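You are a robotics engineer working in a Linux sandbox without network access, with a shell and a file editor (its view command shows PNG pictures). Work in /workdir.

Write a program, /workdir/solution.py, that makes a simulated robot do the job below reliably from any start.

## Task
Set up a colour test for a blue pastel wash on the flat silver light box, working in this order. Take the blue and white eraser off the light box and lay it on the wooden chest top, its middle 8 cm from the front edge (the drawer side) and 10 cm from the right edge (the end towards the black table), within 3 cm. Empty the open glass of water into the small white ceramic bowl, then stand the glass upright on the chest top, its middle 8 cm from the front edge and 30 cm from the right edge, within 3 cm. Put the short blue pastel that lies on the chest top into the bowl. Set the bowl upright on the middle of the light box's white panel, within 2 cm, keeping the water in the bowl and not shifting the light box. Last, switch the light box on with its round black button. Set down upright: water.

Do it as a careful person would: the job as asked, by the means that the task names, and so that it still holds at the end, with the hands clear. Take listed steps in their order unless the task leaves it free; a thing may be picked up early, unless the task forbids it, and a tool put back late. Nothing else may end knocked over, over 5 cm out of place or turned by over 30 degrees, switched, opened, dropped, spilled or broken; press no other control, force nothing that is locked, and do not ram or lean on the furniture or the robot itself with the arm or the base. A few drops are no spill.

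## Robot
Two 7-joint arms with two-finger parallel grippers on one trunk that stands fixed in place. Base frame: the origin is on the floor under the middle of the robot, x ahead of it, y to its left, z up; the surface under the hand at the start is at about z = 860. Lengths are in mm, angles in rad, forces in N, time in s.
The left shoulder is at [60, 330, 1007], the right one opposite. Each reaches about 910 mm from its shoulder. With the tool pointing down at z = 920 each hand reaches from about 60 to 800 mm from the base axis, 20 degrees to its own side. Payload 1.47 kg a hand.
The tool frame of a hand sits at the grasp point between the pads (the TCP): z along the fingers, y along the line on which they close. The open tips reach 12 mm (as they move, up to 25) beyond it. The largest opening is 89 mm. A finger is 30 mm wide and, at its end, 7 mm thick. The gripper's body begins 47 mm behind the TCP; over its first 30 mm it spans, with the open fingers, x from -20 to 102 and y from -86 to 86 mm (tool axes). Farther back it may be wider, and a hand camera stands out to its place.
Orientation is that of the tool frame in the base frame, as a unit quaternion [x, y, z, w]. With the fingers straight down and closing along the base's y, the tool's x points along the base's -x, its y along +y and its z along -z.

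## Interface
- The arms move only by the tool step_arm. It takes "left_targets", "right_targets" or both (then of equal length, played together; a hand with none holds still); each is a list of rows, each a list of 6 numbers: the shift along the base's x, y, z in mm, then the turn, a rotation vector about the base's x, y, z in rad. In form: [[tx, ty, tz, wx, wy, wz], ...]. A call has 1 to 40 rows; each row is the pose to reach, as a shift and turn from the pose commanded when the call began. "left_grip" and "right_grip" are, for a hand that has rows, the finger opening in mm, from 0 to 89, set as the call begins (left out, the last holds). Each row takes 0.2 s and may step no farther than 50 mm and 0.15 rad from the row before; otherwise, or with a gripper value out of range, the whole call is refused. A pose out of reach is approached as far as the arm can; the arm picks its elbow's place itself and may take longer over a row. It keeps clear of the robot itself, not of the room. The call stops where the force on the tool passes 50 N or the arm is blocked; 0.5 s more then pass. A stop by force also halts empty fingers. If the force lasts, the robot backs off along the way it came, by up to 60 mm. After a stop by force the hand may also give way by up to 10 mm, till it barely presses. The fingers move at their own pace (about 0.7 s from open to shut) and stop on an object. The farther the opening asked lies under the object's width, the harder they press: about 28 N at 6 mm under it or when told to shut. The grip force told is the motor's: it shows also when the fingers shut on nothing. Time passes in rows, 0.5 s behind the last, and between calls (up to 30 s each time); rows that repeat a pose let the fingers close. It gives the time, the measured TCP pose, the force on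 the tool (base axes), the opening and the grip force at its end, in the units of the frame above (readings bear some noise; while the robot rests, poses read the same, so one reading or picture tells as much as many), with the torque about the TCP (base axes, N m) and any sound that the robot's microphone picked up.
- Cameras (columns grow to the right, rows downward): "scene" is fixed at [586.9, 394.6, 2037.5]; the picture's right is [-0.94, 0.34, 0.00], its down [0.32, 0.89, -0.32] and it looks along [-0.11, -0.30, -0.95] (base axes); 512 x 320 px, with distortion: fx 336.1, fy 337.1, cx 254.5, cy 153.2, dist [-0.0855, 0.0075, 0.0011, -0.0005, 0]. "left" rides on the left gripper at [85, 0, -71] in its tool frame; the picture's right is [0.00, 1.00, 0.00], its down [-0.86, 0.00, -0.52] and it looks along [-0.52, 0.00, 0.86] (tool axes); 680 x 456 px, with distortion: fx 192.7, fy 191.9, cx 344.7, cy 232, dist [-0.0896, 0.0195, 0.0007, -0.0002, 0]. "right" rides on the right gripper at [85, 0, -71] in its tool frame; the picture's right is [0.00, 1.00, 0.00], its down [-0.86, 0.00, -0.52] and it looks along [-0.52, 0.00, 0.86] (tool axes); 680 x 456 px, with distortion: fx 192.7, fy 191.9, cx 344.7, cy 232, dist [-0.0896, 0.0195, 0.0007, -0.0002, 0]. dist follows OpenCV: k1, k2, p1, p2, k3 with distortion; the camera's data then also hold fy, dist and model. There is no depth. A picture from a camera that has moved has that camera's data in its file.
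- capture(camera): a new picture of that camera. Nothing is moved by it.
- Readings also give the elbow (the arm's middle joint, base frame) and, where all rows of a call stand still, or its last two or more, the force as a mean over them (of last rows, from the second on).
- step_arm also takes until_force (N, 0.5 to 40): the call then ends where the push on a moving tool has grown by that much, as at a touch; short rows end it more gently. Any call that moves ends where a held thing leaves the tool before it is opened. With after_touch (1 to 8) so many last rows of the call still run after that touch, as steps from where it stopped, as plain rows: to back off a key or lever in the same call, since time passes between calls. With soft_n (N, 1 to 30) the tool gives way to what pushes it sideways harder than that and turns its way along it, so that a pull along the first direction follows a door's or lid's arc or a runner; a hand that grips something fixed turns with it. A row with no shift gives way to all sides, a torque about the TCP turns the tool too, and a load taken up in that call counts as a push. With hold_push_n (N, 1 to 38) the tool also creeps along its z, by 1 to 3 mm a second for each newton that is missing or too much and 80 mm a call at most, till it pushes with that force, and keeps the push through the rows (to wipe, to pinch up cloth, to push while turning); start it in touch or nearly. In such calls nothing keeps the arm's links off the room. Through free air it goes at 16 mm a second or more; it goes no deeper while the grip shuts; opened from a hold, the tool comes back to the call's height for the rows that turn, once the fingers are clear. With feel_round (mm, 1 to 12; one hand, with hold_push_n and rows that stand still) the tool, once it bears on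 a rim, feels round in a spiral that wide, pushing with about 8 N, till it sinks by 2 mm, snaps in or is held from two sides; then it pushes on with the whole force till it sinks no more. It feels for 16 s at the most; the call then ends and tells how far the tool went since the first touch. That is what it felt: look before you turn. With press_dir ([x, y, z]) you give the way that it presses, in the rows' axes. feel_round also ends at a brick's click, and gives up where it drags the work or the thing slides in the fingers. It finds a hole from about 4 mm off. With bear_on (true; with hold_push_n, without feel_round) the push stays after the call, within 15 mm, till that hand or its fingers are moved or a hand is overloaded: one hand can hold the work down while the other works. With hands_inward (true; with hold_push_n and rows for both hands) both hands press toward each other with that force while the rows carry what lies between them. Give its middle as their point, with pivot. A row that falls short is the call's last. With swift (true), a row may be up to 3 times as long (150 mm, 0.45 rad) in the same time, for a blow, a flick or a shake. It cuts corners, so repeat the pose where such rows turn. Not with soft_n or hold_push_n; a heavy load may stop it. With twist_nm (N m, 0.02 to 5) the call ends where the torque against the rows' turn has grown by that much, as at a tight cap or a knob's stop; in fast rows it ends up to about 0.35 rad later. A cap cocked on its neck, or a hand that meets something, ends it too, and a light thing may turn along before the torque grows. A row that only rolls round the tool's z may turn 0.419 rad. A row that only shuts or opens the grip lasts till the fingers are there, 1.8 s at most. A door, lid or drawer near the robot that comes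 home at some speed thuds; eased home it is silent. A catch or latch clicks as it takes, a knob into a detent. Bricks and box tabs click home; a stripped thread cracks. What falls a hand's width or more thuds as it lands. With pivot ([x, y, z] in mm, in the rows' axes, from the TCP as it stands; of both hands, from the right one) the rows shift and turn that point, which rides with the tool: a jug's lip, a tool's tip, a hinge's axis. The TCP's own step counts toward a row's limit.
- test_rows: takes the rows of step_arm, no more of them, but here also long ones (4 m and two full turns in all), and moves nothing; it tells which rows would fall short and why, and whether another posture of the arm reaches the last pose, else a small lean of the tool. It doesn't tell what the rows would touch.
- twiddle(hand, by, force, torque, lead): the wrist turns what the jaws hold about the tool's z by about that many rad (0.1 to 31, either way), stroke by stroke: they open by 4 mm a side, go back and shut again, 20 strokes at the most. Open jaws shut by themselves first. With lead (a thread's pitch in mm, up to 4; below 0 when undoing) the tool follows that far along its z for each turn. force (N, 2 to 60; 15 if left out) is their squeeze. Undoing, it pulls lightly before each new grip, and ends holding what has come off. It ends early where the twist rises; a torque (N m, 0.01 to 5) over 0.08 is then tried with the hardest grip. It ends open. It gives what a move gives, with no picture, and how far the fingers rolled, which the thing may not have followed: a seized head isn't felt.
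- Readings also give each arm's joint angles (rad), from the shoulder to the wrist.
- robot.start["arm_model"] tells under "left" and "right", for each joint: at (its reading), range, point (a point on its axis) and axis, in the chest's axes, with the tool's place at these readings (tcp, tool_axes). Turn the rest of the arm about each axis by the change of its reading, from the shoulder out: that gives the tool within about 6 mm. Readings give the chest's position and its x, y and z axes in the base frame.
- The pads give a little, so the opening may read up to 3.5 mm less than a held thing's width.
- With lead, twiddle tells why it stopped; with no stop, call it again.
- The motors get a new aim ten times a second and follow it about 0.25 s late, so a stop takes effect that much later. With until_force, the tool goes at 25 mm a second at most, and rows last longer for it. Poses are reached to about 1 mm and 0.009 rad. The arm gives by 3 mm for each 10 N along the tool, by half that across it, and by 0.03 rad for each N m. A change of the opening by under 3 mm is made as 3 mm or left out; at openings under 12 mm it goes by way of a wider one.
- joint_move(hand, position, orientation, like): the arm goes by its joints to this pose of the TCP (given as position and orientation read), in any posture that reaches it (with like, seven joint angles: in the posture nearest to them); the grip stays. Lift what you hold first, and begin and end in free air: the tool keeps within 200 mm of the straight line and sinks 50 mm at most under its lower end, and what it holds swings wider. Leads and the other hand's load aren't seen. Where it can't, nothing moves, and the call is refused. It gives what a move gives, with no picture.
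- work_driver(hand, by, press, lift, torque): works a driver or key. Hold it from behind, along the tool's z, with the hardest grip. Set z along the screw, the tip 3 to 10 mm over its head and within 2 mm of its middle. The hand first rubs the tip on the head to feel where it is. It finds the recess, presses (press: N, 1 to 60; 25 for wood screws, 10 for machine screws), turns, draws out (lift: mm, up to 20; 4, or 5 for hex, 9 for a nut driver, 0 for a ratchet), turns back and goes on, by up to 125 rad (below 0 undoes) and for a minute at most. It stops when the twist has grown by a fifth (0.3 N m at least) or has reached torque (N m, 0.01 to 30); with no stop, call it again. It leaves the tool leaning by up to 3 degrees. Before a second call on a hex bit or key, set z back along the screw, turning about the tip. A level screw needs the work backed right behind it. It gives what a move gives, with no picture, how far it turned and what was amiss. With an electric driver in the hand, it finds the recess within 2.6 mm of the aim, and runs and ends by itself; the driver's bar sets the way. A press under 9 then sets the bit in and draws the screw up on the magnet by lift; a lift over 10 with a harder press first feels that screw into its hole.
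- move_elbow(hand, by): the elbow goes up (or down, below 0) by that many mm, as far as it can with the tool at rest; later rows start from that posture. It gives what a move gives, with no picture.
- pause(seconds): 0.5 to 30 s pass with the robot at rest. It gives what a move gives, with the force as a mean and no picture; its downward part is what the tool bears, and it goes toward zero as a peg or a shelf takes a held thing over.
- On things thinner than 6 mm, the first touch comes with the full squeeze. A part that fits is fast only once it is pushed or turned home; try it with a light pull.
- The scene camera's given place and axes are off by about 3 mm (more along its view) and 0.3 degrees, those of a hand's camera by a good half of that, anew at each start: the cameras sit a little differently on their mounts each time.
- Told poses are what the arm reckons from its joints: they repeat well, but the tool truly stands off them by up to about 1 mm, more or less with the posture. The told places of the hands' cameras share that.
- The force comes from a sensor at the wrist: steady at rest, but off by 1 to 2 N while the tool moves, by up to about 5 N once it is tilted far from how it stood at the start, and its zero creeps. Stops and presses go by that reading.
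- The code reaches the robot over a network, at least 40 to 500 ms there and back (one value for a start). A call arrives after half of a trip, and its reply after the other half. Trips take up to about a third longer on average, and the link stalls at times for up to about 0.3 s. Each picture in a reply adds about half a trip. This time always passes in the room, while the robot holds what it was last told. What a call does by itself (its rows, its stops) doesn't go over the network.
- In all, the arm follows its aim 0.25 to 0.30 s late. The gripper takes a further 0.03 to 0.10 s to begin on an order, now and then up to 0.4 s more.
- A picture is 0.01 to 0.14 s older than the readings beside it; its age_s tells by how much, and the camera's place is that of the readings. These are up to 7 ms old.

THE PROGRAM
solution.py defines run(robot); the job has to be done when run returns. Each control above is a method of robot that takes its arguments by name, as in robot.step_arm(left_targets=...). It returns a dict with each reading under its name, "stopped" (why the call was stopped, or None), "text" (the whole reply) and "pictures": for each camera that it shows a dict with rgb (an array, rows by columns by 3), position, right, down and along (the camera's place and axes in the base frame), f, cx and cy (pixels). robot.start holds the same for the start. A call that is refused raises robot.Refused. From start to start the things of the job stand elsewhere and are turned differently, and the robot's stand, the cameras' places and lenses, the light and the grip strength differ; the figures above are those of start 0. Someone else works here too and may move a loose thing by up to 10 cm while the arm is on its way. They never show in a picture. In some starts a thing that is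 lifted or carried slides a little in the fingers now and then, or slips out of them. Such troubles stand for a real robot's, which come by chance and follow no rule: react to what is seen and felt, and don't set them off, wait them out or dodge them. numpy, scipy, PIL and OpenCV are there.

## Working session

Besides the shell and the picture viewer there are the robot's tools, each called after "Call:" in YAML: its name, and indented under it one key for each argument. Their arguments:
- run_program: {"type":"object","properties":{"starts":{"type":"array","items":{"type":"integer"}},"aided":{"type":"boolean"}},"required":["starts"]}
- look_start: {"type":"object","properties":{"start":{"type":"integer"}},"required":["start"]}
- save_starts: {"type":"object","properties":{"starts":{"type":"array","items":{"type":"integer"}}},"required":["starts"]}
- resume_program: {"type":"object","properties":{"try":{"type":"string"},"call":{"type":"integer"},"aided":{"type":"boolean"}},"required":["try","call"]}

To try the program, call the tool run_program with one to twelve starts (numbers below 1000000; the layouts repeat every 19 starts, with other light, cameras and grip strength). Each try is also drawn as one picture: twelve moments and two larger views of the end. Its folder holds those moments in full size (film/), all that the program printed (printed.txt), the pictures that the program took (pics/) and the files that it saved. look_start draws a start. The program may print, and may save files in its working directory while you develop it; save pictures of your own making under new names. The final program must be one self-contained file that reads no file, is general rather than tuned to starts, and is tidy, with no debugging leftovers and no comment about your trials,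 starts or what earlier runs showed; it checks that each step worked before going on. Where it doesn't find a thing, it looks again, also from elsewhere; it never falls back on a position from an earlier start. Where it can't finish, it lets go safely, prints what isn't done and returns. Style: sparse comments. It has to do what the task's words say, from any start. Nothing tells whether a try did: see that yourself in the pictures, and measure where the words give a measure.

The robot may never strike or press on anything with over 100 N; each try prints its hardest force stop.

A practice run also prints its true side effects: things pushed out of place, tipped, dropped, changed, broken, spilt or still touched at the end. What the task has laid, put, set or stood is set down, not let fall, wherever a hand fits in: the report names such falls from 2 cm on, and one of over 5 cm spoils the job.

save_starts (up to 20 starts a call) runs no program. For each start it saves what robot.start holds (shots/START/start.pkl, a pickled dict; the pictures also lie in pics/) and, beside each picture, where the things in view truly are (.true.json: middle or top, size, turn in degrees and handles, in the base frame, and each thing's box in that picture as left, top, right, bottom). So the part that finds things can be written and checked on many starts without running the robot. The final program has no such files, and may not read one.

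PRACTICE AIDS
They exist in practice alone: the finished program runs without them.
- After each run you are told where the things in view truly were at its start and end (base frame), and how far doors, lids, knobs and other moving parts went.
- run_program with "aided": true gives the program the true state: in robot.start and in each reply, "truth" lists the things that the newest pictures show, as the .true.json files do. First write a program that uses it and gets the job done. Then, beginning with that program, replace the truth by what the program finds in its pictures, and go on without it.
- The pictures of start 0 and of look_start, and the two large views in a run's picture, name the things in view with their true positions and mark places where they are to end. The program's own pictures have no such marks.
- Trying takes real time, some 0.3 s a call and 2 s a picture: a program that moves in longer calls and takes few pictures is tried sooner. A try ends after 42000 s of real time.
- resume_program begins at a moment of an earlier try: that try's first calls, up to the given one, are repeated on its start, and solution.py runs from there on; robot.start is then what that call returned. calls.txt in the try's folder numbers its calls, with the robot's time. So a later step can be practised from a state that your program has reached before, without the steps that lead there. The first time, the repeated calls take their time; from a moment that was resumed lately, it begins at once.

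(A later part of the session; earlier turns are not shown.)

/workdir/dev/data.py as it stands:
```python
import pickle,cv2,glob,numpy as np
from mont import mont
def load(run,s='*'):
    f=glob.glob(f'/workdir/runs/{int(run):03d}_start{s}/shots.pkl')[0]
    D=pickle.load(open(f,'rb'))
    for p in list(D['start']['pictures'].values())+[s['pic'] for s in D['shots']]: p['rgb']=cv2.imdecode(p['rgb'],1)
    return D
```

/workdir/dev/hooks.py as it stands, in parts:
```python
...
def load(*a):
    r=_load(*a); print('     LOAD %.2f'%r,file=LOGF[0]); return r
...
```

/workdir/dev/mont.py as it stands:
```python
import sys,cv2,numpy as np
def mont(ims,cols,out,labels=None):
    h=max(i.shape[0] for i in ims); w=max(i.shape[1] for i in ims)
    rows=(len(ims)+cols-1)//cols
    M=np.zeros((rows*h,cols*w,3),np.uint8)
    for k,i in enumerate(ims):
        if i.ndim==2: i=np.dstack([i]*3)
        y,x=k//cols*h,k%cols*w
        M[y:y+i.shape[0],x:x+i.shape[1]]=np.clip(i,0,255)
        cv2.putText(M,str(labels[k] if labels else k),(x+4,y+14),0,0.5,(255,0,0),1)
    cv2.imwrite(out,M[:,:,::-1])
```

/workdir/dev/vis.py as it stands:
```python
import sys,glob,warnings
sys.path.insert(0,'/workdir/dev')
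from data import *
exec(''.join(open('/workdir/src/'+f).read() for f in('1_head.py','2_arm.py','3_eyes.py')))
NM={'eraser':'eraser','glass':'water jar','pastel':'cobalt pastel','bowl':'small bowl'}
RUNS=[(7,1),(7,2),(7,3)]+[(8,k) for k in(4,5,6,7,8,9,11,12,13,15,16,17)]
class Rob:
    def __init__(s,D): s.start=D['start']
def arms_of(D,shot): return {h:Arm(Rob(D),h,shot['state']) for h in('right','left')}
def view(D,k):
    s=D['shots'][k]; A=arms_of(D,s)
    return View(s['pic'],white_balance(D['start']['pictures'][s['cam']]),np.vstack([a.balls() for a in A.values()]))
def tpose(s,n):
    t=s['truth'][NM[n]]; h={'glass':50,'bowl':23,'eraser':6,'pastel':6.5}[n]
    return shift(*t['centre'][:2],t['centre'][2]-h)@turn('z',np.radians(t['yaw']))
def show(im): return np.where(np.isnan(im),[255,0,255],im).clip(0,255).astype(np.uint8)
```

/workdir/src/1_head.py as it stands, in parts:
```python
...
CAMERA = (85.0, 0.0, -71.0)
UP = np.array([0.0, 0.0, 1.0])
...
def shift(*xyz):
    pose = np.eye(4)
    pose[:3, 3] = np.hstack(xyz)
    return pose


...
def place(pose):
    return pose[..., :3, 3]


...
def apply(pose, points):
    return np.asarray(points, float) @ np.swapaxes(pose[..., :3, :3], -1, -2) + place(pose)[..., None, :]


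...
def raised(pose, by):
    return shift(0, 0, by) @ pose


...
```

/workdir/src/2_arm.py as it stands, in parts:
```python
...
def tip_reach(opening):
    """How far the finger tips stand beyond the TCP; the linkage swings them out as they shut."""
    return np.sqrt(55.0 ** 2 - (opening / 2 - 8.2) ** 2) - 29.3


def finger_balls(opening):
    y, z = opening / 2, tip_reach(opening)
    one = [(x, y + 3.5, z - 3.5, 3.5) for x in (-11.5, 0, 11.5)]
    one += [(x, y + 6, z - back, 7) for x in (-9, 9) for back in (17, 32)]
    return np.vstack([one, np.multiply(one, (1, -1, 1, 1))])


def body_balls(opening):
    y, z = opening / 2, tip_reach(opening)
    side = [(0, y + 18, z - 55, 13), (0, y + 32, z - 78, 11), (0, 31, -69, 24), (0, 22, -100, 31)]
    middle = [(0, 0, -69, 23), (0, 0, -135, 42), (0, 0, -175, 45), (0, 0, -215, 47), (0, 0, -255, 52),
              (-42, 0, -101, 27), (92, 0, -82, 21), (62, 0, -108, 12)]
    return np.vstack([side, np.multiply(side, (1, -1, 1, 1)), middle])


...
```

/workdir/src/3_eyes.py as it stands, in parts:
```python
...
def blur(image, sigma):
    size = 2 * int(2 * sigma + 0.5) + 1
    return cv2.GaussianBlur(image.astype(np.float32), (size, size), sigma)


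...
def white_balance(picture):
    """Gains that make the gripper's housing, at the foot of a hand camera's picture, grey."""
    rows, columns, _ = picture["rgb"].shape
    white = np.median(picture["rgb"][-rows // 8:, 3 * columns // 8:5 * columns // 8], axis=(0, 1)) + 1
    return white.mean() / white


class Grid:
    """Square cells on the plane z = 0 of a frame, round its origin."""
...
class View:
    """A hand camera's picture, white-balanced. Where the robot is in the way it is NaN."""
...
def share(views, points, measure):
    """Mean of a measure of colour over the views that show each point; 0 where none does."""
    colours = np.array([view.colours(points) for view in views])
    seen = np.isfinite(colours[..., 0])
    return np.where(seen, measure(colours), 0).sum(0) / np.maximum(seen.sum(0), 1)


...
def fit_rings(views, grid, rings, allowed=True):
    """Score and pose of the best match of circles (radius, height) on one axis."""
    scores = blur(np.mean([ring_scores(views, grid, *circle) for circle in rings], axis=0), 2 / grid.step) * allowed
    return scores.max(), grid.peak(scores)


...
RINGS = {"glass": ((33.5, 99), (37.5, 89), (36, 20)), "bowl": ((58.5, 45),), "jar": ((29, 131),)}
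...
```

Call:
run_program:
  starts: [1900,1901,1902,1903,1904,1905,1906,1907,1908,1909,1910,1911]

```text
start 1900: the program ran to its end; ended at 360 s after 207 calls; force stops 0; side effects: none; picture: runs/014_start1900/film.png
truly, at the start (base frame, mm): eraser middle [469.0, 290.0, 888.0], turned -90.0 degrees; chest top top [534.0, 110.0, 860.0], turned -90.0 degrees; water jar middle [520.0, 0.0, 910.0], turned -90.0 degrees; small bowl middle [457.0, -236.0, 883.0], turned 45.0 degrees; cobalt pastel middle [579.0, 19.0, 866.0], turned 90.0 degrees; light box top top [489.0, 290.0, 882.0], turned -90.0 degrees; light box power button middle [340.0, 125.0, 882.0], slid to -0.0 (shut 0.0, open 2.0); light box middle [480.0, 290.0, 871.0], turned -90.0 degrees; plant sprayer trigger middle [639.0, -201.0, 1040.0], turned to -0.0 degrees (shut 0.0, open 20.0); jar lid middle [650.0, -90.0, 984.0], turned -90.0 degrees; plant sprayer middle [650.0, -230.0, 972.0], turned -70.0 degrees; rice jar middle [650.0, -90.0, 924.0], turned -90.0 degrees
truly, at the end (base frame, mm): eraser middle [356.0, -217.0, 866.0], turned -39.0 degrees; chest top top [534.0, 110.0, 860.0], turned -90.0 degrees; water jar middle [355.0, -16.0, 910.0], turned -124.0 degrees; small bowl middle [491.0, 291.0, 905.0], turned 47.0 degrees; light box top top [489.0, 290.0, 882.0], turned -90.0 degrees; light box middle [480.0, 290.0, 871.0], turned -90.0 degrees; desk fan vanes middle [570.0, -632.0, 1065.0], turned to 0.0 degrees (shut 0.0, open 180.0)
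truly, parts that move: light box power button slides from 0 (shut) to 2 (open) mm: -0 at the start, -0 to 2 on the way, -0 at the end; plant sprayer trigger turns from 0 (shut) to 20 (open) degrees: -0 at the start, -0 to -0 on the way, -0 at the end; desk fan vanes turns from 0 (shut) to 180 (open) degrees: 0 at the start, 0 to 0 on the way, 0 at the end; top chest drawer slides from 0 (shut) to 413 (open) mm: 0 at the start, 0 to 0 on the way, 0 at the end; second chest drawer slides from 0 (shut) to 413 (open) mm: 0 at the start, 0 to 0 on the way, 0 at the end; desk fan speed dial turns from 0 (shut) to 120 (open) degrees: 0 at the start, 0 to 0 on the way, 0 at the end
Trying to lay the eraser on the chest top: the eraser is no longer where it was.
The colour test is set up.

start 1901: the program ran to its end; ended at 315 s after 181 calls; force stops 0; side effects: none; picture: runs/014_start1901/film.png
truly, at the start (base frame, mm): eraser middle [469.0, 290.0, 888.0], turned -90.0 degrees; chest top top [534.0, 110.0, 860.0], turned -90.0 degrees; water jar middle [496.0, 7.0, 910.0], turned 92.0 degrees; small bowl middle [484.0, -135.0, 883.0], turned -106.0 degrees; cobalt pastel middle [419.0, -32.0, 866.0], turned 19.0 degrees; light box top top [489.0, 290.0, 882.0], turned -90.0 degrees; light box power button middle [340.0, 125.0, 882.0], slid to -0.0 (shut 0.0, open 2.0); light box middle [480.0, 290.0, 871.0], turned -90.0 degrees; jar lid middle [650.0, -90.0, 984.0], turned -90.0 degrees; plant sprayer trigger middle [639.0, -201.0, 1040.0], turned to -0.0 degrees (shut 0.0, open 20.0)
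truly, at the end (base frame, mm): eraser middle [359.0, -219.0, 866.0], turned -91.0 degrees; chest top top [534.0, 110.0, 860.0], turned -90.0 degrees; water jar middle [343.0, -19.0, 910.0], turned 57.0 degrees; small bowl middle [494.0, 289.0, 905.0], turned -107.0 degrees; light box top top [489.0, 290.0, 882.0], turned -90.0 degrees; light box middle [480.0, 290.0, 871.0], turned -90.0 degrees; desk fan vanes middle [570.0, -632.0, 1065.0], turned to 0.0 degrees (shut 0.0, open 180.0)
truly, parts that move: light box power button slides from 0 (shut) to 2 (open) mm: -0 at the start, -0 to 1.1 on the way, -0 at the end; plant sprayer trigger turns from 0 (shut) to 20 (open) degrees: -0 at the start, -0 to -0 on the way, -0 at the end; desk fan vanes turns from 0 (shut) to 180 (open) degrees: 0 at the start, 0 to 0 on the way, 0 at the end; top chest drawer slides from 0 (shut) to 413 (open) mm: 0 at the start, 0 to 0 on the way, 0 at the end; second chest drawer slides from 0 (shut) to 413 (open) mm: 0 at the start, 0 to 0 on the way, 0 at the end
The colour test is set up.

start 1902: the program ran to its end; ended at 387 s after 190 calls; force stops 0; side effects: none; picture: runs/014_start1902/film.png
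truly, at the start (base frame, mm): eraser middle [469.0, 290.0, 888.0], turned -90.0 degrees; chest top top [534.0, 110.0, 860.0], turned -90.0 degrees; water jar middle [520.0, 0.0, 910.0], turned -90.0 degrees; small bowl middle [496.0, -270.0, 883.0], turned -13.0 degrees; cobalt pastel middle [530.0, -148.0, 866.0], turned 94.0 degrees; light box top top [489.0, 290.0, 882.0], turned -90.0 degrees; light box power button middle [340.0, 125.0, 882.0], slid to -0.0 (shut 0.0, open 2.0); light box middle [480.0, 290.0, 871.0], turned -90.0 degrees; plant sprayer trigger middle [639.0, -201.0, 1040.0], turned to -0.0 degrees (shut 0.0, open 20.0); jar lid middle [650.0, -90.0, 984.0], turned -90.0 degrees; plant sprayer middle [650.0, -230.0, 972.0], turned -70.0 degrees; rice jar middle [650.0, -90.0, 924.0], turned -90.0 degrees
truly, at the end (base frame, mm): eraser middle [353.0, -219.0, 866.0], turned -90.0 degrees; chest top top [534.0, 110.0, 860.0], turned -90.0 degrees; water jar middle [353.0, -19.0, 910.0], turned -107.0 degrees; small bowl middle [487.0, 292.0, 905.0], turned -15.0 degrees; light box top top [489.0, 290.0, 882.0], turned -90.0 degrees; light box middle [480.0, 290.0, 871.0], turned -90.0 degrees; desk fan vanes middle [570.0, -632.0, 1065.0], turned to 0.0 degrees (shut 0.0, open 180.0)
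truly, parts that move: light box power button slides from 0 (shut) to 2 (open) mm: -0 at the start, -0 to 1 on the way, -0 at the end; plant sprayer trigger turns from 0 (shut) to 20 (open) degrees: -0 at the start, -0 to -0 on the way, -0 at the end; desk fan vanes turns from 0 (shut) to 180 (open) degrees: 0 at the start, 0 to 0 on the way, 0 at the end; top chest drawer slides from 0 (shut) to 413 (open) mm: 0 at the start, 0 to 0 on the way, 0 at the end; second chest drawer slides from 0 (shut) to 413 (open) mm: 0 at the start, 0 to 0 on the way, 0 at the end; desk fan speed dial turns from 0 (shut) to 120 (open) degrees: 0 at the start, 0 to 0 on the way, 0 at the end
The colour test is set up.

start 1903: the program ran to its end; ended at 397 s after 186 calls; force stops 0; side effects: none; picture: runs/014_start1903/film.png
truly, at the start (base frame, mm): eraser middle [469.0, 240.0, 888.0], turned -90.0 degrees; chest top top [534.0, 60.0, 860.0], turned -90.0 degrees; water jar middle [347.0, -28.0, 910.0], turned -92.0 degrees; small bowl middle [490.0, -308.0, 883.0], turned 57.0 degrees; cobalt pastel middle [507.0, -33.0, 866.0], turned -37.0 degrees; light box top top [489.0, 240.0, 882.0], turned -90.0 degrees; light box power button middle [340.0, 75.0, 882.0], slid to -0.0 (shut 0.0, open 2.0); light box middle [480.0, 240.0, 871.0], turned -90.0 degrees; plant sprayer trigger middle [640.0, -251.0, 1040.0], turned to -0.0 degrees (shut 0.0, open 20.0); jar lid middle [650.0, -140.0, 984.0], turned -90.0 degrees; plant sprayer middle [650.0, -280.0, 972.0], turned -70.0 degrees; rice jar middle [650.0, -140.0, 924.0], turned -90.0 degrees
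truly, at the end (base frame, mm): eraser middle [356.0, -270.0, 866.0], turned -40.0 degrees; chest top top [534.0, 60.0, 860.0], turned -90.0 degrees; water jar middle [354.0, -65.0, 910.0], turned -128.0 degrees; small bowl middle [495.0, 242.0, 905.0], turned 55.0 degrees; light box top top [489.0, 240.0, 882.0], turned -90.0 degrees; light box middle [480.0, 240.0, 871.0], turned -90.0 degrees
truly, parts that move: light box power button slides from 0 (shut) to 2 (open) mm: -0 at the start, -0 to 2 on the way, -0 at the end; plant sprayer trigger turns from 0 (shut) to 20 (open) degrees: -0 at the start, -0 to -0 on the way, -0 at the end; top chest drawer slides from 0 (shut) to 413 (open) mm: 0 at the start, 0 to 0 on the way, 0 at the end; second chest drawer slides from 0 (shut) to 413 (open) mm: 0 at the start, 0 to 0 on the way, 0 at the end; desk fan vanes turns from 0 (shut) to 180 (open) degrees: 0 at the start, 0 to 0 on the way, 0 at the end; desk fan speed dial turns from 0 (shut) to 120 (open) degrees: 0 at the start, 0 to 0 on the way, 0 at the end
The colour test is set up.

start 1904: the program ran to its end; ended at 353 s after 214 calls; force stops 0; side effects: none; picture: runs/014_start1904/film.png
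truly, at the start (base frame, mm): eraser middle [419.0, 240.0, 888.0], turned -90.0 degrees; chest top top [484.0, 60.0, 860.0], turned -90.0 degrees; water jar middle [562.0, -30.0, 910.0], turned -91.0 degrees; small bowl middle [455.0, -246.0, 883.0], turned 13.0 degrees; cobalt pastel middle [249.0, -179.0, 866.0], turned 114.0 degrees; light box top top [439.0, 240.0, 882.0], turned -90.0 degrees; light box power button middle [290.0, 75.0, 882.0], slid to -0.0 (shut 0.0, open 2.0); light box middle [430.0, 240.0, 871.0], turned -90.0 degrees; plant sprayer trigger middle [589.0, -251.0, 1040.0], turned to -0.0 degrees (shut 0.0, open 20.0); jar lid middle [600.0, -140.0, 984.0], turned -90.0 degrees; light box plug middle [748.0, 120.0, 1000.0], turned -90.0 degrees; plant sprayer middle [600.0, -280.0, 972.0], turned -70.0 degrees
truly, at the end (base frame, mm): eraser middle [306.0, -265.0, 866.0], turned -89.0 degrees; chest top top [484.0, 60.0, 860.0], turned -90.0 degrees; water jar middle [306.0, -67.0, 910.0], turned -108.0 degrees; small bowl middle [438.0, 242.0, 905.0], turned 63.0 degrees; light box top top [439.0, 240.0, 882.0], turned -90.0 degrees; light box middle [430.0, 240.0, 871.0], turned -90.0 degrees; plant sprayer trigger middle [589.0, -251.0, 1040.0], turned to -0.0 degrees (shut 0.0, open 20.0); desk fan vanes middle [520.0, -682.0, 1065.0], turned to 0.0 degrees (shut 0.0, open 180.0)
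truly, parts that move: light box power button slides from 0 (shut) to 2 (open) mm: -0 at the start, -0 to 1.5 on the way, -0 at the end; plant sprayer trigger turns from 0 (shut) to 20 (open) degrees: -0 at the start, -0 to -0 on the way, -0 at the end; desk fan vanes turns from 0 (shut) to 180 (open) degrees: 0 at the start, 0 to 0 on the way, 0 at the end; top chest drawer slides from 0 (shut) to 413 (open) mm: 0 at the start, 0 to 0 on the way, 0 at the end
Trying to set the bowl on the panel: the bowl slid down in the fingers.
The colour test is set up.

start 1905: the program ran to its end; ended at 462 s after 209 calls; force stops 0; side effects: none; picture: runs/014_start1905/film.png
truly, at the start (base frame, mm): eraser middle [419.0, 290.0, 888.0], turned -90.0 degrees; chest top top [484.0, 110.0, 860.0], turned -90.0 degrees; water jar middle [565.0, -2.0, 910.0], turned 93.0 degrees; small bowl middle [425.0, -183.0, 883.0], turned 73.0 degrees; cobalt pastel middle [499.0, -13.0, 866.0], turned 105.0 degrees; light box top top [439.0, 290.0, 882.0], turned -90.0 degrees; light box power button middle [290.0, 125.0, 882.0], slid to -0.0 (shut 0.0, open 2.0); light box middle [430.0, 290.0, 871.0], turned -90.0 degrees; plant sprayer trigger middle [590.0, -201.0, 1040.0], turned to -0.0 degrees (shut 0.0, open 20.0); jar lid middle [600.0, -90.0, 984.0], turned -90.0 degrees; plant sprayer middle [600.0, -230.0, 972.0], turned -70.0 degrees; light box plug middle [748.0, 170.0, 1000.0], turned -90.0 degrees; rice jar middle [600.0, -90.0, 924.0], turned -90.0 degrees
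truly, at the end (base frame, mm): eraser middle [306.0, -218.0, 866.0], turned -107.0 degrees; chest top top [484.0, 110.0, 860.0], turned -90.0 degrees; water jar middle [305.0, -16.0, 910.0], turned 59.0 degrees; small bowl middle [440.0, 290.0, 905.0], turned 160.0 degrees; light box top top [439.0, 290.0, 882.0], turned -90.0 degrees; light box power button middle [290.0, 125.0, 882.0], slid to -0.0 (shut 0.0, open 2.0); light box middle [430.0, 290.0, 871.0], turned -90.0 degrees; desk fan vanes middle [520.0, -632.0, 1065.0], turned to 0.0 degrees (shut 0.0, open 180.0); plant sprayer trigger middle [590.0, -201.0, 1040.0], turned to -0.0 degrees (shut 0.0, open 20.0)
truly, parts that move: light box power button slides from 0 (shut) to 2 (open) mm: -0 at the start, -0 to 2 on the way, -0 at the end; plant sprayer trigger turns from 0 (shut) to 20 (open) degrees: -0 at the start, -0 to -0 on the way, -0 at the end; desk fan vanes turns from 0 (shut) to 180 (open) degrees: 0 at the start, 0 to 0 on the way, 0 at the end; top chest drawer slides from 0 (shut) to 413 (open) mm: 0 at the start, 0 to 0 on the way, 0 at the end; second chest drawer slides from 0 (shut) to 413 (open) mm: 0 at the start, 0 to 0 on the way, 0 at the end
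Trying to empty the glass into the bowl: the glass slipped out of the fingers.
The colour test is set up.

start 1906: the program ran to its end; ended at 442 s after 225 calls; force stops 0; side effects: none; picture: runs/014_start1906/film.png
truly, at the start (base frame, mm): eraser middle [469.0, 290.0, 888.0], turned -90.0 degrees; chest top top [534.0, 110.0, 860.0], turned -90.0 degrees; water jar middle [520.0, 0.0, 910.0], turned -90.0 degrees; small bowl middle [510.0, -241.0, 883.0], turned -138.0 degrees; cobalt pastel middle [308.0, -99.0, 866.0], turned -49.0 degrees; light box top top [489.0, 290.0, 882.0], turned -90.0 degrees; light box power button middle [340.0, 125.0, 882.0], slid to -0.0 (shut 0.0, open 2.0); light box middle [480.0, 290.0, 871.0], turned -90.0 degrees; plant sprayer trigger middle [639.0, -201.0, 1040.0], turned to -0.0 degrees (shut 0.0, open 20.0); jar lid middle [650.0, -90.0, 984.0], turned -90.0 degrees; plant sprayer middle [650.0, -230.0, 972.0], turned -70.0 degrees
truly, at the end (base frame, mm): eraser middle [354.0, -221.0, 866.0], turned -90.0 degrees; chest top top [534.0, 110.0, 860.0], turned -90.0 degrees; water jar middle [359.0, -8.0, 910.0], turned -143.0 degrees; small bowl middle [488.0, 292.0, 905.0], turned -141.0 degrees; light box top top [489.0, 290.0, 882.0], turned -90.0 degrees; light box middle [480.0, 290.0, 871.0], turned -90.0 degrees; desk fan vanes middle [570.0, -632.0, 1065.0], turned to 0.0 degrees (shut 0.0, open 180.0)
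truly, parts that move: light box power button slides from 0 (shut) to 2 (open) mm: -0 at the start, -0 to 1.5 on the way, -0 at the end; plant sprayer trigger turns from 0 (shut) to 20 (open) degrees: -0 at the start, -0 to -0 on the way, -0 at the end; desk fan vanes turns from 0 (shut) to 180 (open) degrees: 0 at the start, 0 to 0 on the way, 0 at the end; top chest drawer slides from 0 (shut) to 413 (open) mm: 0 at the start, 0 to 0 on the way, 0 at the end; second chest drawer slides from 0 (shut) to 413 (open) mm: 0 at the start, 0 to 0 on the way, 0 at the end; desk fan speed dial turns from 0 (shut) to 120 (open) degrees: 0 at the start, 0 to 0 on the way, 0 at the end
Trying to set the bowl on the panel: the bowl is no longer where it was.
Trying to set the bowl on the panel: the bowl is no longer where it was.
The colour test is set up.

start 1907: the program ran to its end; ended at 367 s after 185 calls; force stops 0; side effects: none; picture: runs/014_start1907/film.png
truly, at the start (base frame, mm): eraser middle [419.0, 240.0, 888.0], turned -90.0 degrees; chest top top [484.0, 60.0, 860.0], turned -90.0 degrees; water jar middle [282.0, -130.0, 910.0], turned 117.0 degrees; small bowl middle [436.0, -193.0, 883.0], turned -111.0 degrees; cobalt pastel middle [383.0, -47.0, 866.0], turned -158.0 degrees; light box top top [439.0, 240.0, 882.0], turned -90.0 degrees; light box power button middle [290.0, 75.0, 882.0], slid to -0.0 (shut 0.0, open 2.0); light box middle [430.0, 240.0, 871.0], turned -90.0 degrees; plant sprayer trigger middle [589.0, -251.0, 1040.0], turned to -0.0 degrees (shut 0.0, open 20.0); jar lid middle [600.0, -140.0, 984.0], turned -90.0 degrees; plant sprayer middle [600.0, -280.0, 972.0], turned -70.0 degrees; rice jar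 middle [600.0, -140.0, 924.0], turned -90.0 degrees; light box plug middle [748.0, 120.0, 1000.0], turned -90.0 degrees
truly, at the end (base frame, mm): eraser middle [306.0, -269.0, 866.0], turned -90.0 degrees; chest top top [484.0, 60.0, 860.0], turned -90.0 degrees; water jar middle [295.0, -75.0, 910.0], turned 135.0 degrees; small bowl middle [442.0, 238.0, 905.0], turned -108.0 degrees; light box top top [439.0, 240.0, 882.0], turned -90.0 degrees; light box middle [430.0, 240.0, 871.0], turned -90.0 degrees; plant sprayer trigger middle [589.0, -251.0, 1040.0], turned to -0.0 degrees (shut 0.0, open 20.0); desk fan vanes middle [520.0, -682.0, 1065.0], turned to 0.0 degrees (shut 0.0, open 180.0)
truly, parts that move: light box power button slides from 0 (shut) to 2 (open) mm: -0 at the start, -0 to 1.4 on the way, -0 at the end; plant sprayer trigger turns from 0 (shut) to 20 (open) degrees: -0 at the start, -0 to -0 on the way, -0 at the end; desk fan vanes turns from 0 (shut) to 180 (open) degrees: 0 at the start, 0 to 0 on the way, 0 at the end; top chest drawer slides from 0 (shut) to 413 (open) mm: 0 at the start, 0 to 0 on the way, 0 at the end
The colour test is set up.

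start 1908: the program ran to its end; ended at 323 s after 186 calls; force stops 0; side effects: none; picture: runs/014_start1908/film.png
truly, at the start (base frame, mm): eraser middle [469.0, 240.0, 888.0], turned -90.0 degrees; chest top top [534.0, 60.0, 860.0], turned -90.0 degrees; water jar middle [561.0, -50.0, 910.0], turned -93.0 degrees; small bowl middle [493.0, -212.0, 883.0], turned -157.0 degrees; cobalt pastel middle [645.0, -34.0, 866.0], turned -97.0 degrees; light box top top [489.0, 240.0, 882.0], turned -90.0 degrees; light box power button middle [340.0, 75.0, 882.0], slid to -0.0 (shut 0.0, open 2.0); light box middle [480.0, 240.0, 871.0], turned -90.0 degrees; plant sprayer trigger middle [639.0, -251.0, 1040.0], turned to -0.0 degrees (shut 0.0, open 20.0); jar lid middle [650.0, -140.0, 984.0], turned -90.0 degrees; rice jar middle [650.0, -140.0, 924.0], turned -90.0 degrees; plant sprayer middle [650.0, -280.0, 972.0], turned -70.0 degrees
truly, at the end (base frame, mm): eraser middle [356.0, -271.0, 866.0], turned -90.0 degrees; chest top top [534.0, 60.0, 860.0], turned -90.0 degrees; water jar middle [354.0, -70.0, 910.0], turned -126.0 degrees; small bowl middle [492.0, 241.0, 905.0], turned -159.0 degrees; light box top top [489.0, 240.0, 882.0], turned -90.0 degrees; light box middle [480.0, 240.0, 871.0], turned -90.0 degrees
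truly, parts that move: light box power button slides from 0 (shut) to 2 (open) mm: -0 at the start, -0 to 1.5 on the way, -0 at the end; plant sprayer trigger turns from 0 (shut) to 20 (open) degrees: -0 at the start, -0 to -0 on the way, -0 at the end; top chest drawer slides from 0 (shut) to 413 (open) mm: 0 at the start, 0 to 0 on the way, 0 at the end; second chest drawer slides from 0 (shut) to 413 (open) mm: 0 at the start, 0 to 0 on the way, 0 at the end
The colour test is set up.

start 1909: the program ran to its end; ended at 324 s after 187 calls; force stops 0; side effects: none; picture: runs/014_start1909/film.png
truly, at the start (base frame, mm): eraser middle [519.0, 290.0, 888.0], turned -90.0 degrees; chest top top [584.0, 110.0, 860.0], turned -90.0 degrees; water jar middle [449.0, -36.0, 910.0], turned -174.0 degrees; small bowl middle [519.0, -209.0, 883.0], turned 86.0 degrees; cobalt pastel middle [368.0, -97.0, 866.0], turned -139.0 degrees; light box top top [539.0, 290.0, 882.0], turned -90.0 degrees; light box power button middle [390.0, 125.0, 882.0], slid to -0.0 (shut 0.0, open 2.0); light box middle [530.0, 290.0, 871.0], turned -90.0 degrees; plant sprayer trigger middle [689.0, -201.0, 1040.0], turned to -0.0 degrees (shut 0.0, open 20.0); jar lid middle [700.0, -90.0, 984.0], turned -90.0 degrees; plant sprayer middle [700.0, -230.0, 972.0], turned -70.0 degrees
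truly, at the end (base frame, mm): eraser middle [403.0, -223.0, 866.0], turned -124.0 degrees; chest top top [584.0, 110.0, 860.0], turned -90.0 degrees; water jar middle [410.0, -11.0, 910.0], turned 169.0 degrees; small bowl middle [539.0, 291.0, 905.0], turned 82.0 degrees; light box top top [539.0, 290.0, 882.0], turned -90.0 degrees; light box middle [530.0, 290.0, 871.0], turned -90.0 degrees
truly, parts that move: light box power button slides from 0 (shut) to 2 (open) mm: -0 at the start, -0 to 1.4 on the way, -0 at the end; plant sprayer trigger turns from 0 (shut) to 20 (open) degrees: -0 at the start, -0 to -0 on the way, -0 at the end; top chest drawer slides from 0 (shut) to 413 (open) mm: 0 at the start, 0 to 0 on the way, 0 at the end; second chest drawer slides from 0 (shut) to 413 (open) mm: 0 at the start, 0 to 0 on the way, 0 at the end; third chest drawer slides from 0 (shut) to 413 (open) mm: 0 at the start, 0 to 0 on the way, 0 at the end; desk fan vanes turns from 0 (shut) to 180 (open) degrees: 0 at the start, 0 to 0 on the way, 0 at the end; desk fan speed dial turns from 0 (shut) to 120 (open) degrees: 0 at the start, 0 to 0 on the way, 0 at the end
The colour test is set up.

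start 1910: the program ran to its end; ended at 409 s after 186 calls; force stops 0; side effects: none; picture: runs/014_start1910/film.png
truly, at the start (base frame, mm): eraser middle [469.0, 290.0, 888.0], turned -90.0 degrees; chest top top [534.0, 110.0, 860.0], turned -90.0 degrees; water jar middle [520.0, 0.0, 910.0], turned -90.0 degrees; small bowl middle [504.0, -143.0, 883.0], turned 121.0 degrees; cobalt pastel middle [410.0, 50.0, 866.0], turned 146.0 degrees; light box top top [489.0, 290.0, 882.0], turned -90.0 degrees; light box power button middle [340.0, 125.0, 882.0], slid to -0.0 (shut 0.0, open 2.0); light box middle [480.0, 290.0, 871.0], turned -90.0 degrees; plant sprayer trigger middle [640.0, -201.0, 1040.0], turned to -0.0 degrees (shut 0.0, open 20.0); jar lid middle [650.0, -90.0, 984.0], turned -90.0 degrees; plant sprayer middle [650.0, -230.0, 972.0], turned -70.0 degrees; rice jar middle [650.0, -90.0, 924.0], turned -90.0 degrees
truly, at the end (base frame, mm): eraser middle [357.0, -222.0, 866.0], turned -90.0 degrees; chest top top [534.0, 110.0, 860.0], turned -90.0 degrees; water jar middle [350.0, -32.0, 910.0], turned -142.0 degrees; small bowl middle [492.0, 289.0, 905.0], turned 124.0 degrees; light box top top [489.0, 290.0, 882.0], turned -90.0 degrees; light box middle [480.0, 290.0, 871.0], turned -90.0 degrees; desk fan vanes middle [570.0, -632.0, 1065.0], turned to 0.0 degrees (shut 0.0, open 180.0)
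truly, parts that move: light box power button slides from 0 (shut) to 2 (open) mm: -0 at the start, -0 to 2 on the way, -0 at the end; plant sprayer trigger turns from 0 (shut) to 20 (open) degrees: -0 at the start, -0 to -0 on the way, -0 at the end; desk fan vanes turns from 0 (shut) to 180 (open) degrees: 0 at the start, 0 to 0 on the way, 0 at the end; top chest drawer slides from 0 (shut) to 413 (open) mm: 0 at the start, 0 to 0 on the way, 0 at the end; second chest drawer slides from 0 (shut) to 413 (open) mm: 0 at the start, 0 to 0 on the way, 0 at the end
The colour test is set up.

start 1911: the program ran to its end; ended at 345 s after 185 calls; force stops 0; side effects: none; picture: runs/014_start1911/film.png
truly, at the start (base frame, mm): eraser middle [519.0, 290.0, 888.0], turned -90.0 degrees; chest top top [584.0, 110.0, 860.0], turned -90.0 degrees; water jar middle [601.0, -29.0, 910.0], turned -87.0 degrees; small bowl middle [496.0, -249.0, 883.0], turned -80.0 degrees; cobalt pastel middle [488.0, -159.0, 866.0], turned -9.0 degrees; light box top top [539.0, 290.0, 882.0], turned -90.0 degrees; light box power button middle [390.0, 125.0, 882.0], slid to -0.0 (shut 0.0, open 2.0); light box middle [530.0, 290.0, 871.0], turned -90.0 degrees; plant sprayer trigger middle [689.0, -201.0, 1040.0], turned to -0.0 degrees (shut 0.0, open 20.0); jar lid middle [700.0, -90.0, 984.0], turned -90.0 degrees
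truly, at the end (base frame, mm): eraser middle [398.0, -210.0, 866.0], turned -55.0 degrees; chest top top [584.0, 110.0, 860.0], turned -90.0 degrees; water jar middle [405.0, -19.0, 910.0], turned -87.0 degrees; small bowl middle [540.0, 283.0, 905.0], turned -65.0 degrees; light box top top [539.0, 290.0, 882.0], turned -90.0 degrees; light box power button middle [390.0, 125.0, 882.0], slid to -0.0 (shut 0.0, open 2.0); light box middle [530.0, 290.0, 871.0], turned -90.0 degrees
truly, parts that move: light box power button slides from 0 (shut) to 2 (open) mm: -0 at the start, -0 to 2 on the way, -0 at the end; plant sprayer trigger turns from 0 (shut) to 20 (open) degrees: -0 at the start, -0 to -0 on the way, -0 at the end; top chest drawer slides from 0 (shut) to 413 (open) mm: 0 at the start, 0 to 0 on the way, 0 at the end; second chest drawer slides from 0 (shut) to 413 (open) mm: 0 at the start, 0 to 0 on the way, 0 at the end; third chest drawer slides from 0 (shut) to 413 (open) mm: 0 at the start, 0 to 0 on the way, 0 at the end; desk fan vanes turns from 0 (shut) to 180 (open) degrees: 0 at the start, 0 to 0 on the way, 0 at the end; desk fan speed dial turns from 0 (shut) to 120 (open) degrees: 0 at the start, 0 to 0 on the way, 0 at the end
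The colour test is set up.
```

```bash
cd /workdir && cp solution.py dev/solution_run014.py && ls runs/014_start1906 runs/014_start1906/film && ls runs/014_start1906/pics | tail -8 && ls runs/014_start1906/pics | wc -l && sed -n '135,190p' runs/014_start1906/calls.txt | cut -c1-150
```

```text
runs/014_start1906:
calls.txt
film
film.png
pics
printed.txt
solution.py

runs/014_start1906/film:
00_0s.png
01_20s.png
02_48s.png
03_73s.png
04_113s.png
05_135s.png
06_173s.png
07_207s.png
08_260s.png
09_311s.png
10_392s.png
11_442s.png
252_left.json
252_left.png
254_right.json
254_right.png
256_right.json
256_right.png
258_right.json
258_right.png
168
135 274.8 s step_arm
136 275.0 s capture
137 277.6 s step_arm
138 277.9 s test_rows
139 283.7 s step_arm
140 283.9 s capture
141 284.4 s capture
142 288.6 s step_arm
143 288.9 s capture
144 291.6 s step_arm
145 291.8 s capture
146 294.5 s step_arm
147 294.8 s capture
148 298.3 s test_rows
149 300.9 s step_arm
150 302.0 s joint_move
151 304.4 s test_rows
152 311.2 s step_arm
153 311.4 s capture
154 311.8 s capture
155 314.3 s step_arm
156 314.5 s capture
157 317.5 s step_arm
158 317.7 s capture
159 320.2 s step_arm
160 320.5 s test_rows
161 326.7 s step_arm
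162 326.9 s capture
163 327.3 s capture
164 331.6 s step_arm
165 331.8 s capture
166 334.5 s step_arm
167 334.8 s capture
168 337.5 s step_arm
169 337.7 s capture
170 341.1 s test_rows
171 343.7 s step_arm
172 344.8 s joint_move
173 347.0 s test_rows
174 350.8 s step_arm
175 351.0 s capture
176 351.4 s capture
177 354.0 s step_arm
178 354.2 s capture
179 357.4 s step_arm
180 357.6 s capture
181 358.1 s capture
182 359.9 s step_arm
183 360.4 s test_rows
184 362.9 s step_arm
185 363.1 s capture
186 371.2 s step_arm
187 371.4 s capture
188 372.0 s capture
189 376.0 s step_arm
190 377.8 s step_arm
```

```bash
cd /workdir/dev && cat > t_end.py <<'EOF'
import sys,glob,json,cv2,numpy as np
from mont import mont
run=int(sys.argv[1]); ims=[];L=[]
for d in sorted(glob.glob(f'/workdir/runs/{run:03d}_start*')):
    f=sorted(glob.glob(d+'/pics/*_right.png'))[-3]
    ims.append(cv2.imread(f)[20:330,110:630,::-1].copy()); L.append(d.split('start')[1])
mont(ims,3,'/tmp/a.png',L)
EOF
python t_end.py 14; cd ../runs/014_start1906/pics; cat 252_left.json | head -c 600; echo; python - <<'EOF'
import glob,json
for f in sorted(glob.glob('*.json'))[44:76]:
    j=json.load(open(f)); print(f,[round(x) for x in j['position']])
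EOF
```

```text
{"position": [340.6, 360.2, 1384.5], "right": [-0.0092, -0.9999, 0.0034], "down": [-0.9894, 0.0097, 0.1449], "along": [-0.145, -0.002, -0.9895], "f": 192.7, "cx": 344.7, "cy": 232.0, "fy": 191.9, "dist": [-0.0896, 0.0195, 0.0007, -0.0002, 0], "model": "radial", "age_s": 0.133}
150_right.json [573, -19, 1254]
152_right.json [378, -190, 1254]
159_left.json [381, -230, 1041]
160_right.json [341, -400, 1386]
162_left.json [386, -241, 1008]
165_left.json [394, -248, 975]
169_right.json [341, -400, 1386]
170_left.json [340, 361, 1384]
172_right.json [369, 81, 1254]
175_right.json [574, -18, 1255]
177_right.json [379, -189, 1254]
184_left.json [388, -196, 1041]
185_right.json [340, -400, 1385]
187_left.json [392, -210, 1009]
189_left.json [397, -218, 976]
193_right.json [340, -400, 1385]
194_left.json [341, 360, 1385]
197_right.json [370, 81, 1254]
199_right.json [574, -20, 1255]
201_right.json [380, -189, 1254]
208_right.json [501, -371, 1041]
209_left.json [341, 360, 1385]
211_right.json [507, -367, 1008]
213_right.json [514, -361, 975]
214_left.json [341, 360, 1385]
218_right.json [515, -361, 1021]
221_right.json [492, 174, 1020]
222_left.json [341, 360, 1385]
229_right.json [341, -400, 1385]
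230_left.json [341, 360, 1385]
233_right.json [370, 81, 1254]
235_right.json [574, -18, 1254]
```

View /tmp/a.png

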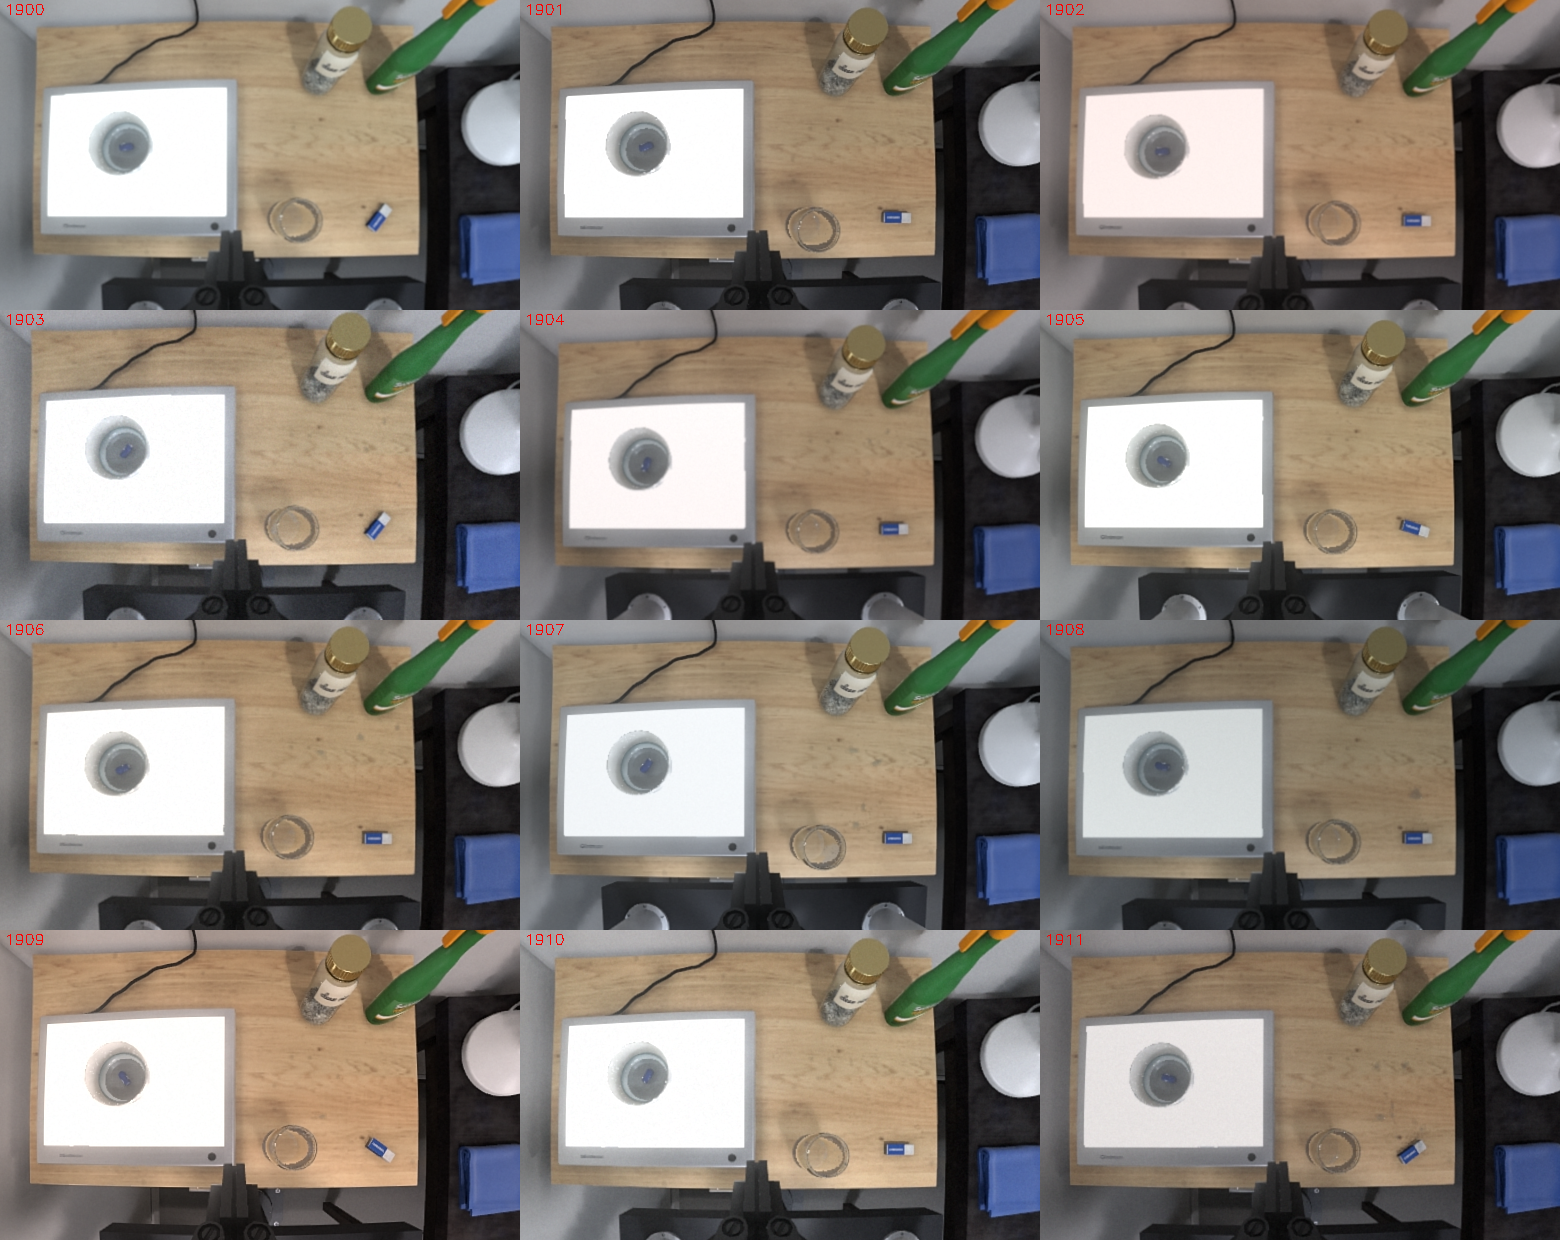

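```bash
cd /workdir/dev && cat > t_1906.py <<'EOF'
from vis import *
import json
warnings.simplefilter('ignore')
d='/workdir/runs/014_start1906/pics/'
def pic(n):
    j=json.load(open(d+n+'.json')); j['rgb']=cv2.imread(d+n+'.png')[...,::-1].copy(); return j
def v(n,op):
    p=pic(n); R=np.array([p['right'],p['down'],p['along']]).T@np.array([[0,1,0],[-.857,0,-.515],[-.515,0,.857]])
    T=np.eye(4); T[:3,:3]=R; T[:3,3]=p['position']-R@CAMERA
    kn=[(0,s*(op/2+13),tip_reach(op)-44,13) for s in(-1,1)]
    h=np.vstack([finger_balls(op),body_balls(op),kn])+(0,0,0,2)
    return View(p,white_balance(pic(sorted(glob.glob(d+'*_'+n.split('_')[1]+'.png'))[0][len(d):-4])),np.c_[apply(T,h[:,:3]),h[:,3]])
ims=[];L=[]
for n in ('159_left','162_left','165_left','184_left','187_left','189_left','208_right','211_right','213_right'):
    V=v(n,26); G=Grid(shift(510,-241,860),60,1.0)
    s,p=fit_rings([V],G,RINGS['bowl']); w=blur(share([V],G.points+46*UP,warmth),15)[60,60]
    hs=[round(float(fit_rings([V],Grid(raised(p,by),14,1.0),RINGS['bowl'])[0]),2) for by in range(-10,11,2)]
    print(n,round(s,2),np.round(place(p)),'warm %.2f'%w,hs)
    ims.append(show(V.rgb[80:360,120:570])); L.append(n)
mont(ims,3,'/tmp/a.png',L)
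EOF
python t_1906.py; cd ..; grep -h -A1 "close_in/confirm/view" runs/01[0-3]*/log.txt | grep "SPOT bowl" | awk '{print $4}' | tr -d '[]' | sort -n | head -12 | tr '\n' ' '; echo;  grep -h "SPOT bowl 1" runs/01[0-3]*/log.txt | awk '{print $4}' | tr -d '[]' | sort -n | head -12 | tr '\n' ' '; echo; grep -h "SPOT glass 1" runs/01[0-3]*/log.txt | awk '{print $4}' | tr -d '[]' | sort -n | head -12 | tr '\n' ' '
```

```text
159_left 0.51 [ 513. -246.  860.] warm -0.04 [0.42, 0.42, 0.44, 0.46, 0.48, 0.51, 0.56, 0.59, 0.6, 0.58, 0.53]
162_left 0.4 [ 517. -246.  860.] warm -0.02 [0.3, 0.29, 0.31, 0.32, 0.36, 0.4, 0.46, 0.52, 0.55, 0.55, 0.42]
165_left 0.34 [ 521. -248.  860.] warm 0.01 [0.24, 0.25, 0.25, 0.26, 0.29, 0.34, 0.39, 0.47, 0.53, 0.32, 0.2]
184_left 0.5 [ 512. -247.  860.] warm -0.04 [0.39, 0.4, 0.43, 0.46, 0.47, 0.5, 0.54, 0.58, 0.6, 0.58, 0.53]
187_left 0.46 [ 515. -249.  860.] warm -0.02 [0.32, 0.35, 0.38, 0.38, 0.42, 0.46, 0.49, 0.54, 0.56, 0.52, 0.47]
189_left 0.35 [ 519. -250.  860.] warm 0.00 [0.22, 0.21, 0.26, 0.32, 0.33, 0.35, 0.4, 0.47, 0.55, 0.37, 0.23]
208_right 0.58 [ 511. -241.  860.] warm -0.03 [0.39, 0.43, 0.48, 0.53, 0.56, 0.58, 0.58, 0.55, 0.5, 0.43, 0.39]
211_right 0.56 [ 511. -242.  860.] warm -0.00 [0.34, 0.39, 0.43, 0.49, 0.54, 0.56, 0.54, 0.48, 0.42, 0.41, 0.36]
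213_right 0.55 [ 511. -241.  860.] warm 0.02 [0.28, 0.33, 0.36, 0.41, 0.46, 0.55, 0.55, 0.47, 0.42, 0.34, 0.26]
0.4 0.45 0.46 0.46 0.47 0.48 0.48 0.48 0.48 0.5 0.51 0.51 
0.16 0.17 0.38 0.4 0.44 0.45 0.46 0.46 0.47 0.48 0.48 0.48 
0.37 0.39 0.39 0.4 0.4 0.4 0.4 0.4 0.41 0.41 0.41 0.41 
```

View /tmp/a.png

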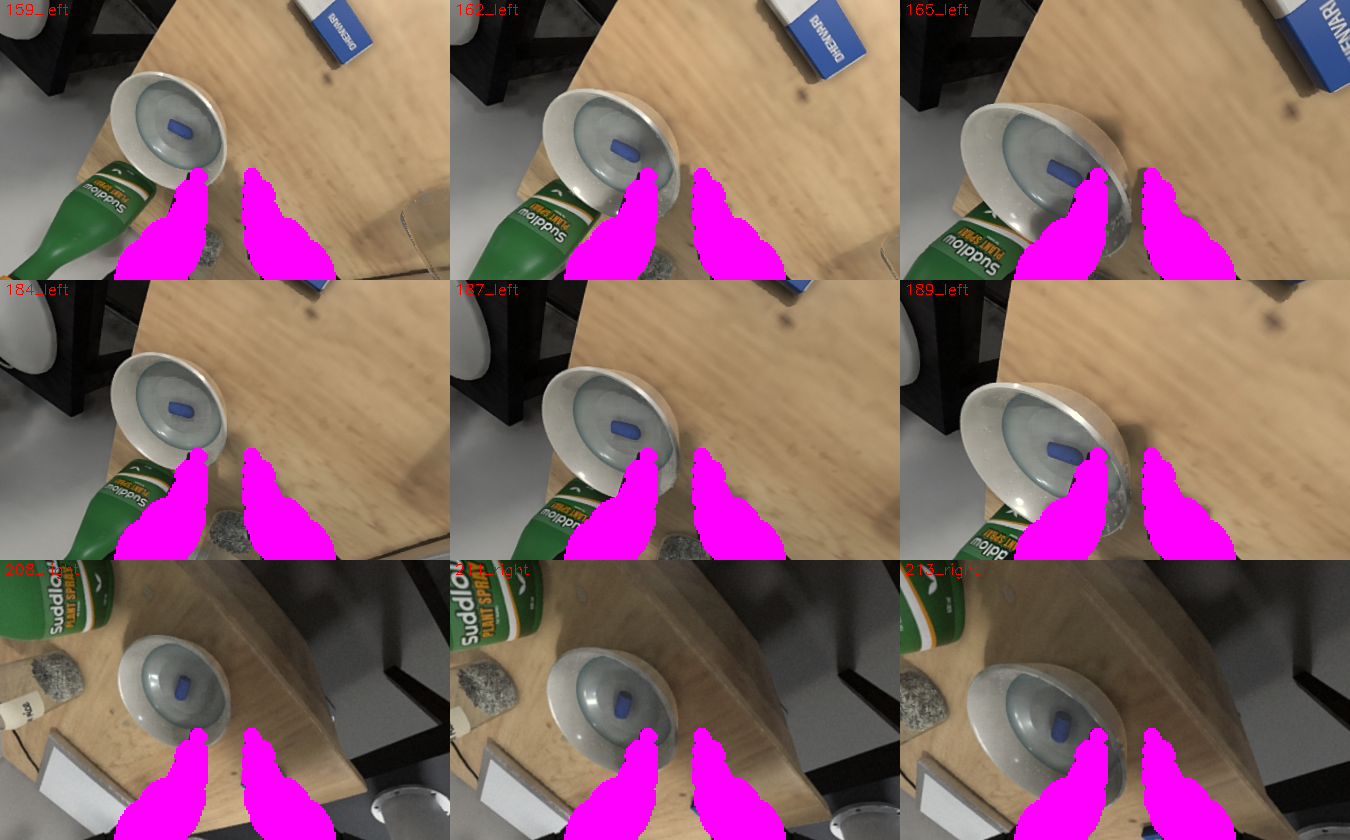

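```bash
cd /workdir/runs && python - <<'EOF'
import glob,json
for s,a,b in ((1904,44,68),(1905,16,36),(1900,0,14)):
    print(s,'; '.join('%s %s'%(f.split('/')[-1][:-5],[round(x) for x in json.load(open(f))['position']]) for f in sorted(glob.glob(f'014_start{s}/pics/*.json'))[a:b]))
EOF
```

```text
1904 156_right [527, -67, 1255]; 158_right [332, -236, 1254]; 165_left [446, -113, 1041]; 166_right [341, -400, 1385]; 169_left [453, -124, 1009]; 171_left [461, -130, 975]; 172_right [341, -400, 1385]; 176_left [460, -130, 1021]; 184_right [341, -400, 1385]; 185_left [341, 360, 1385]; 187_right [323, 34, 1254]; 190_right [526, -66, 1256]; 192_right [331, -236, 1254]; 199_right [483, -117, 1042]; 200_left [341, 359, 1384]; 202_right [486, -132, 1009]; 204_right [490, -141, 975]; 205_left [341, 359, 1384]; 209_right [490, -141, 1022]; 212_right [374, 337, 1020]; 213_left [341, 359, 1384]; 219_right [342, -401, 1385]; 220_left [341, 359, 1384]; 223_right [323, 34, 1254]
1905 059_right [529, -20, 1255]; 062_right [332, -190, 1255]; 070_right [532, 57, 1090]; 071_left [340, 360, 1385]; 074_right [548, 32, 1070]; 077_right [563, 7, 1050]; 078_left [340, 360, 1385]; 088_right [342, -401, 1385]; 089_left [340, 360, 1385]; 091_right [323, 80, 1254]; 094_right [527, -20, 1255]; 096_right [332, -190, 1254]; 103_right [526, 32, 1090]; 104_left [340, 360, 1385]; 106_right [548, 14, 1069]; 109_right [570, -5, 1050]; 110_left [340, 360, 1385]; 114_right [570, -4, 1135]; 117_right [393, -61, 1136]; 118_right [393, -61, 1136]
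1900 000_left [288, 117, 1273]; 000_right [251, -199, 1266]; 000_scene [660, -212, 2014]; 013_right [341, -399, 1385]; 014_left [341, 360, 1384]; 017_right [370, 86, 1254]; 019_right [575, -16, 1254]; 022_right [378, -185, 1255]; 030_left [476, 210, 1049]; 031_right [341, -399, 1385]; 033_left [471, 205, 1013]; 038_right [341, -399, 1385]; 039_left [340, 361, 1384]; 041_right [371, 86, 1254]
```

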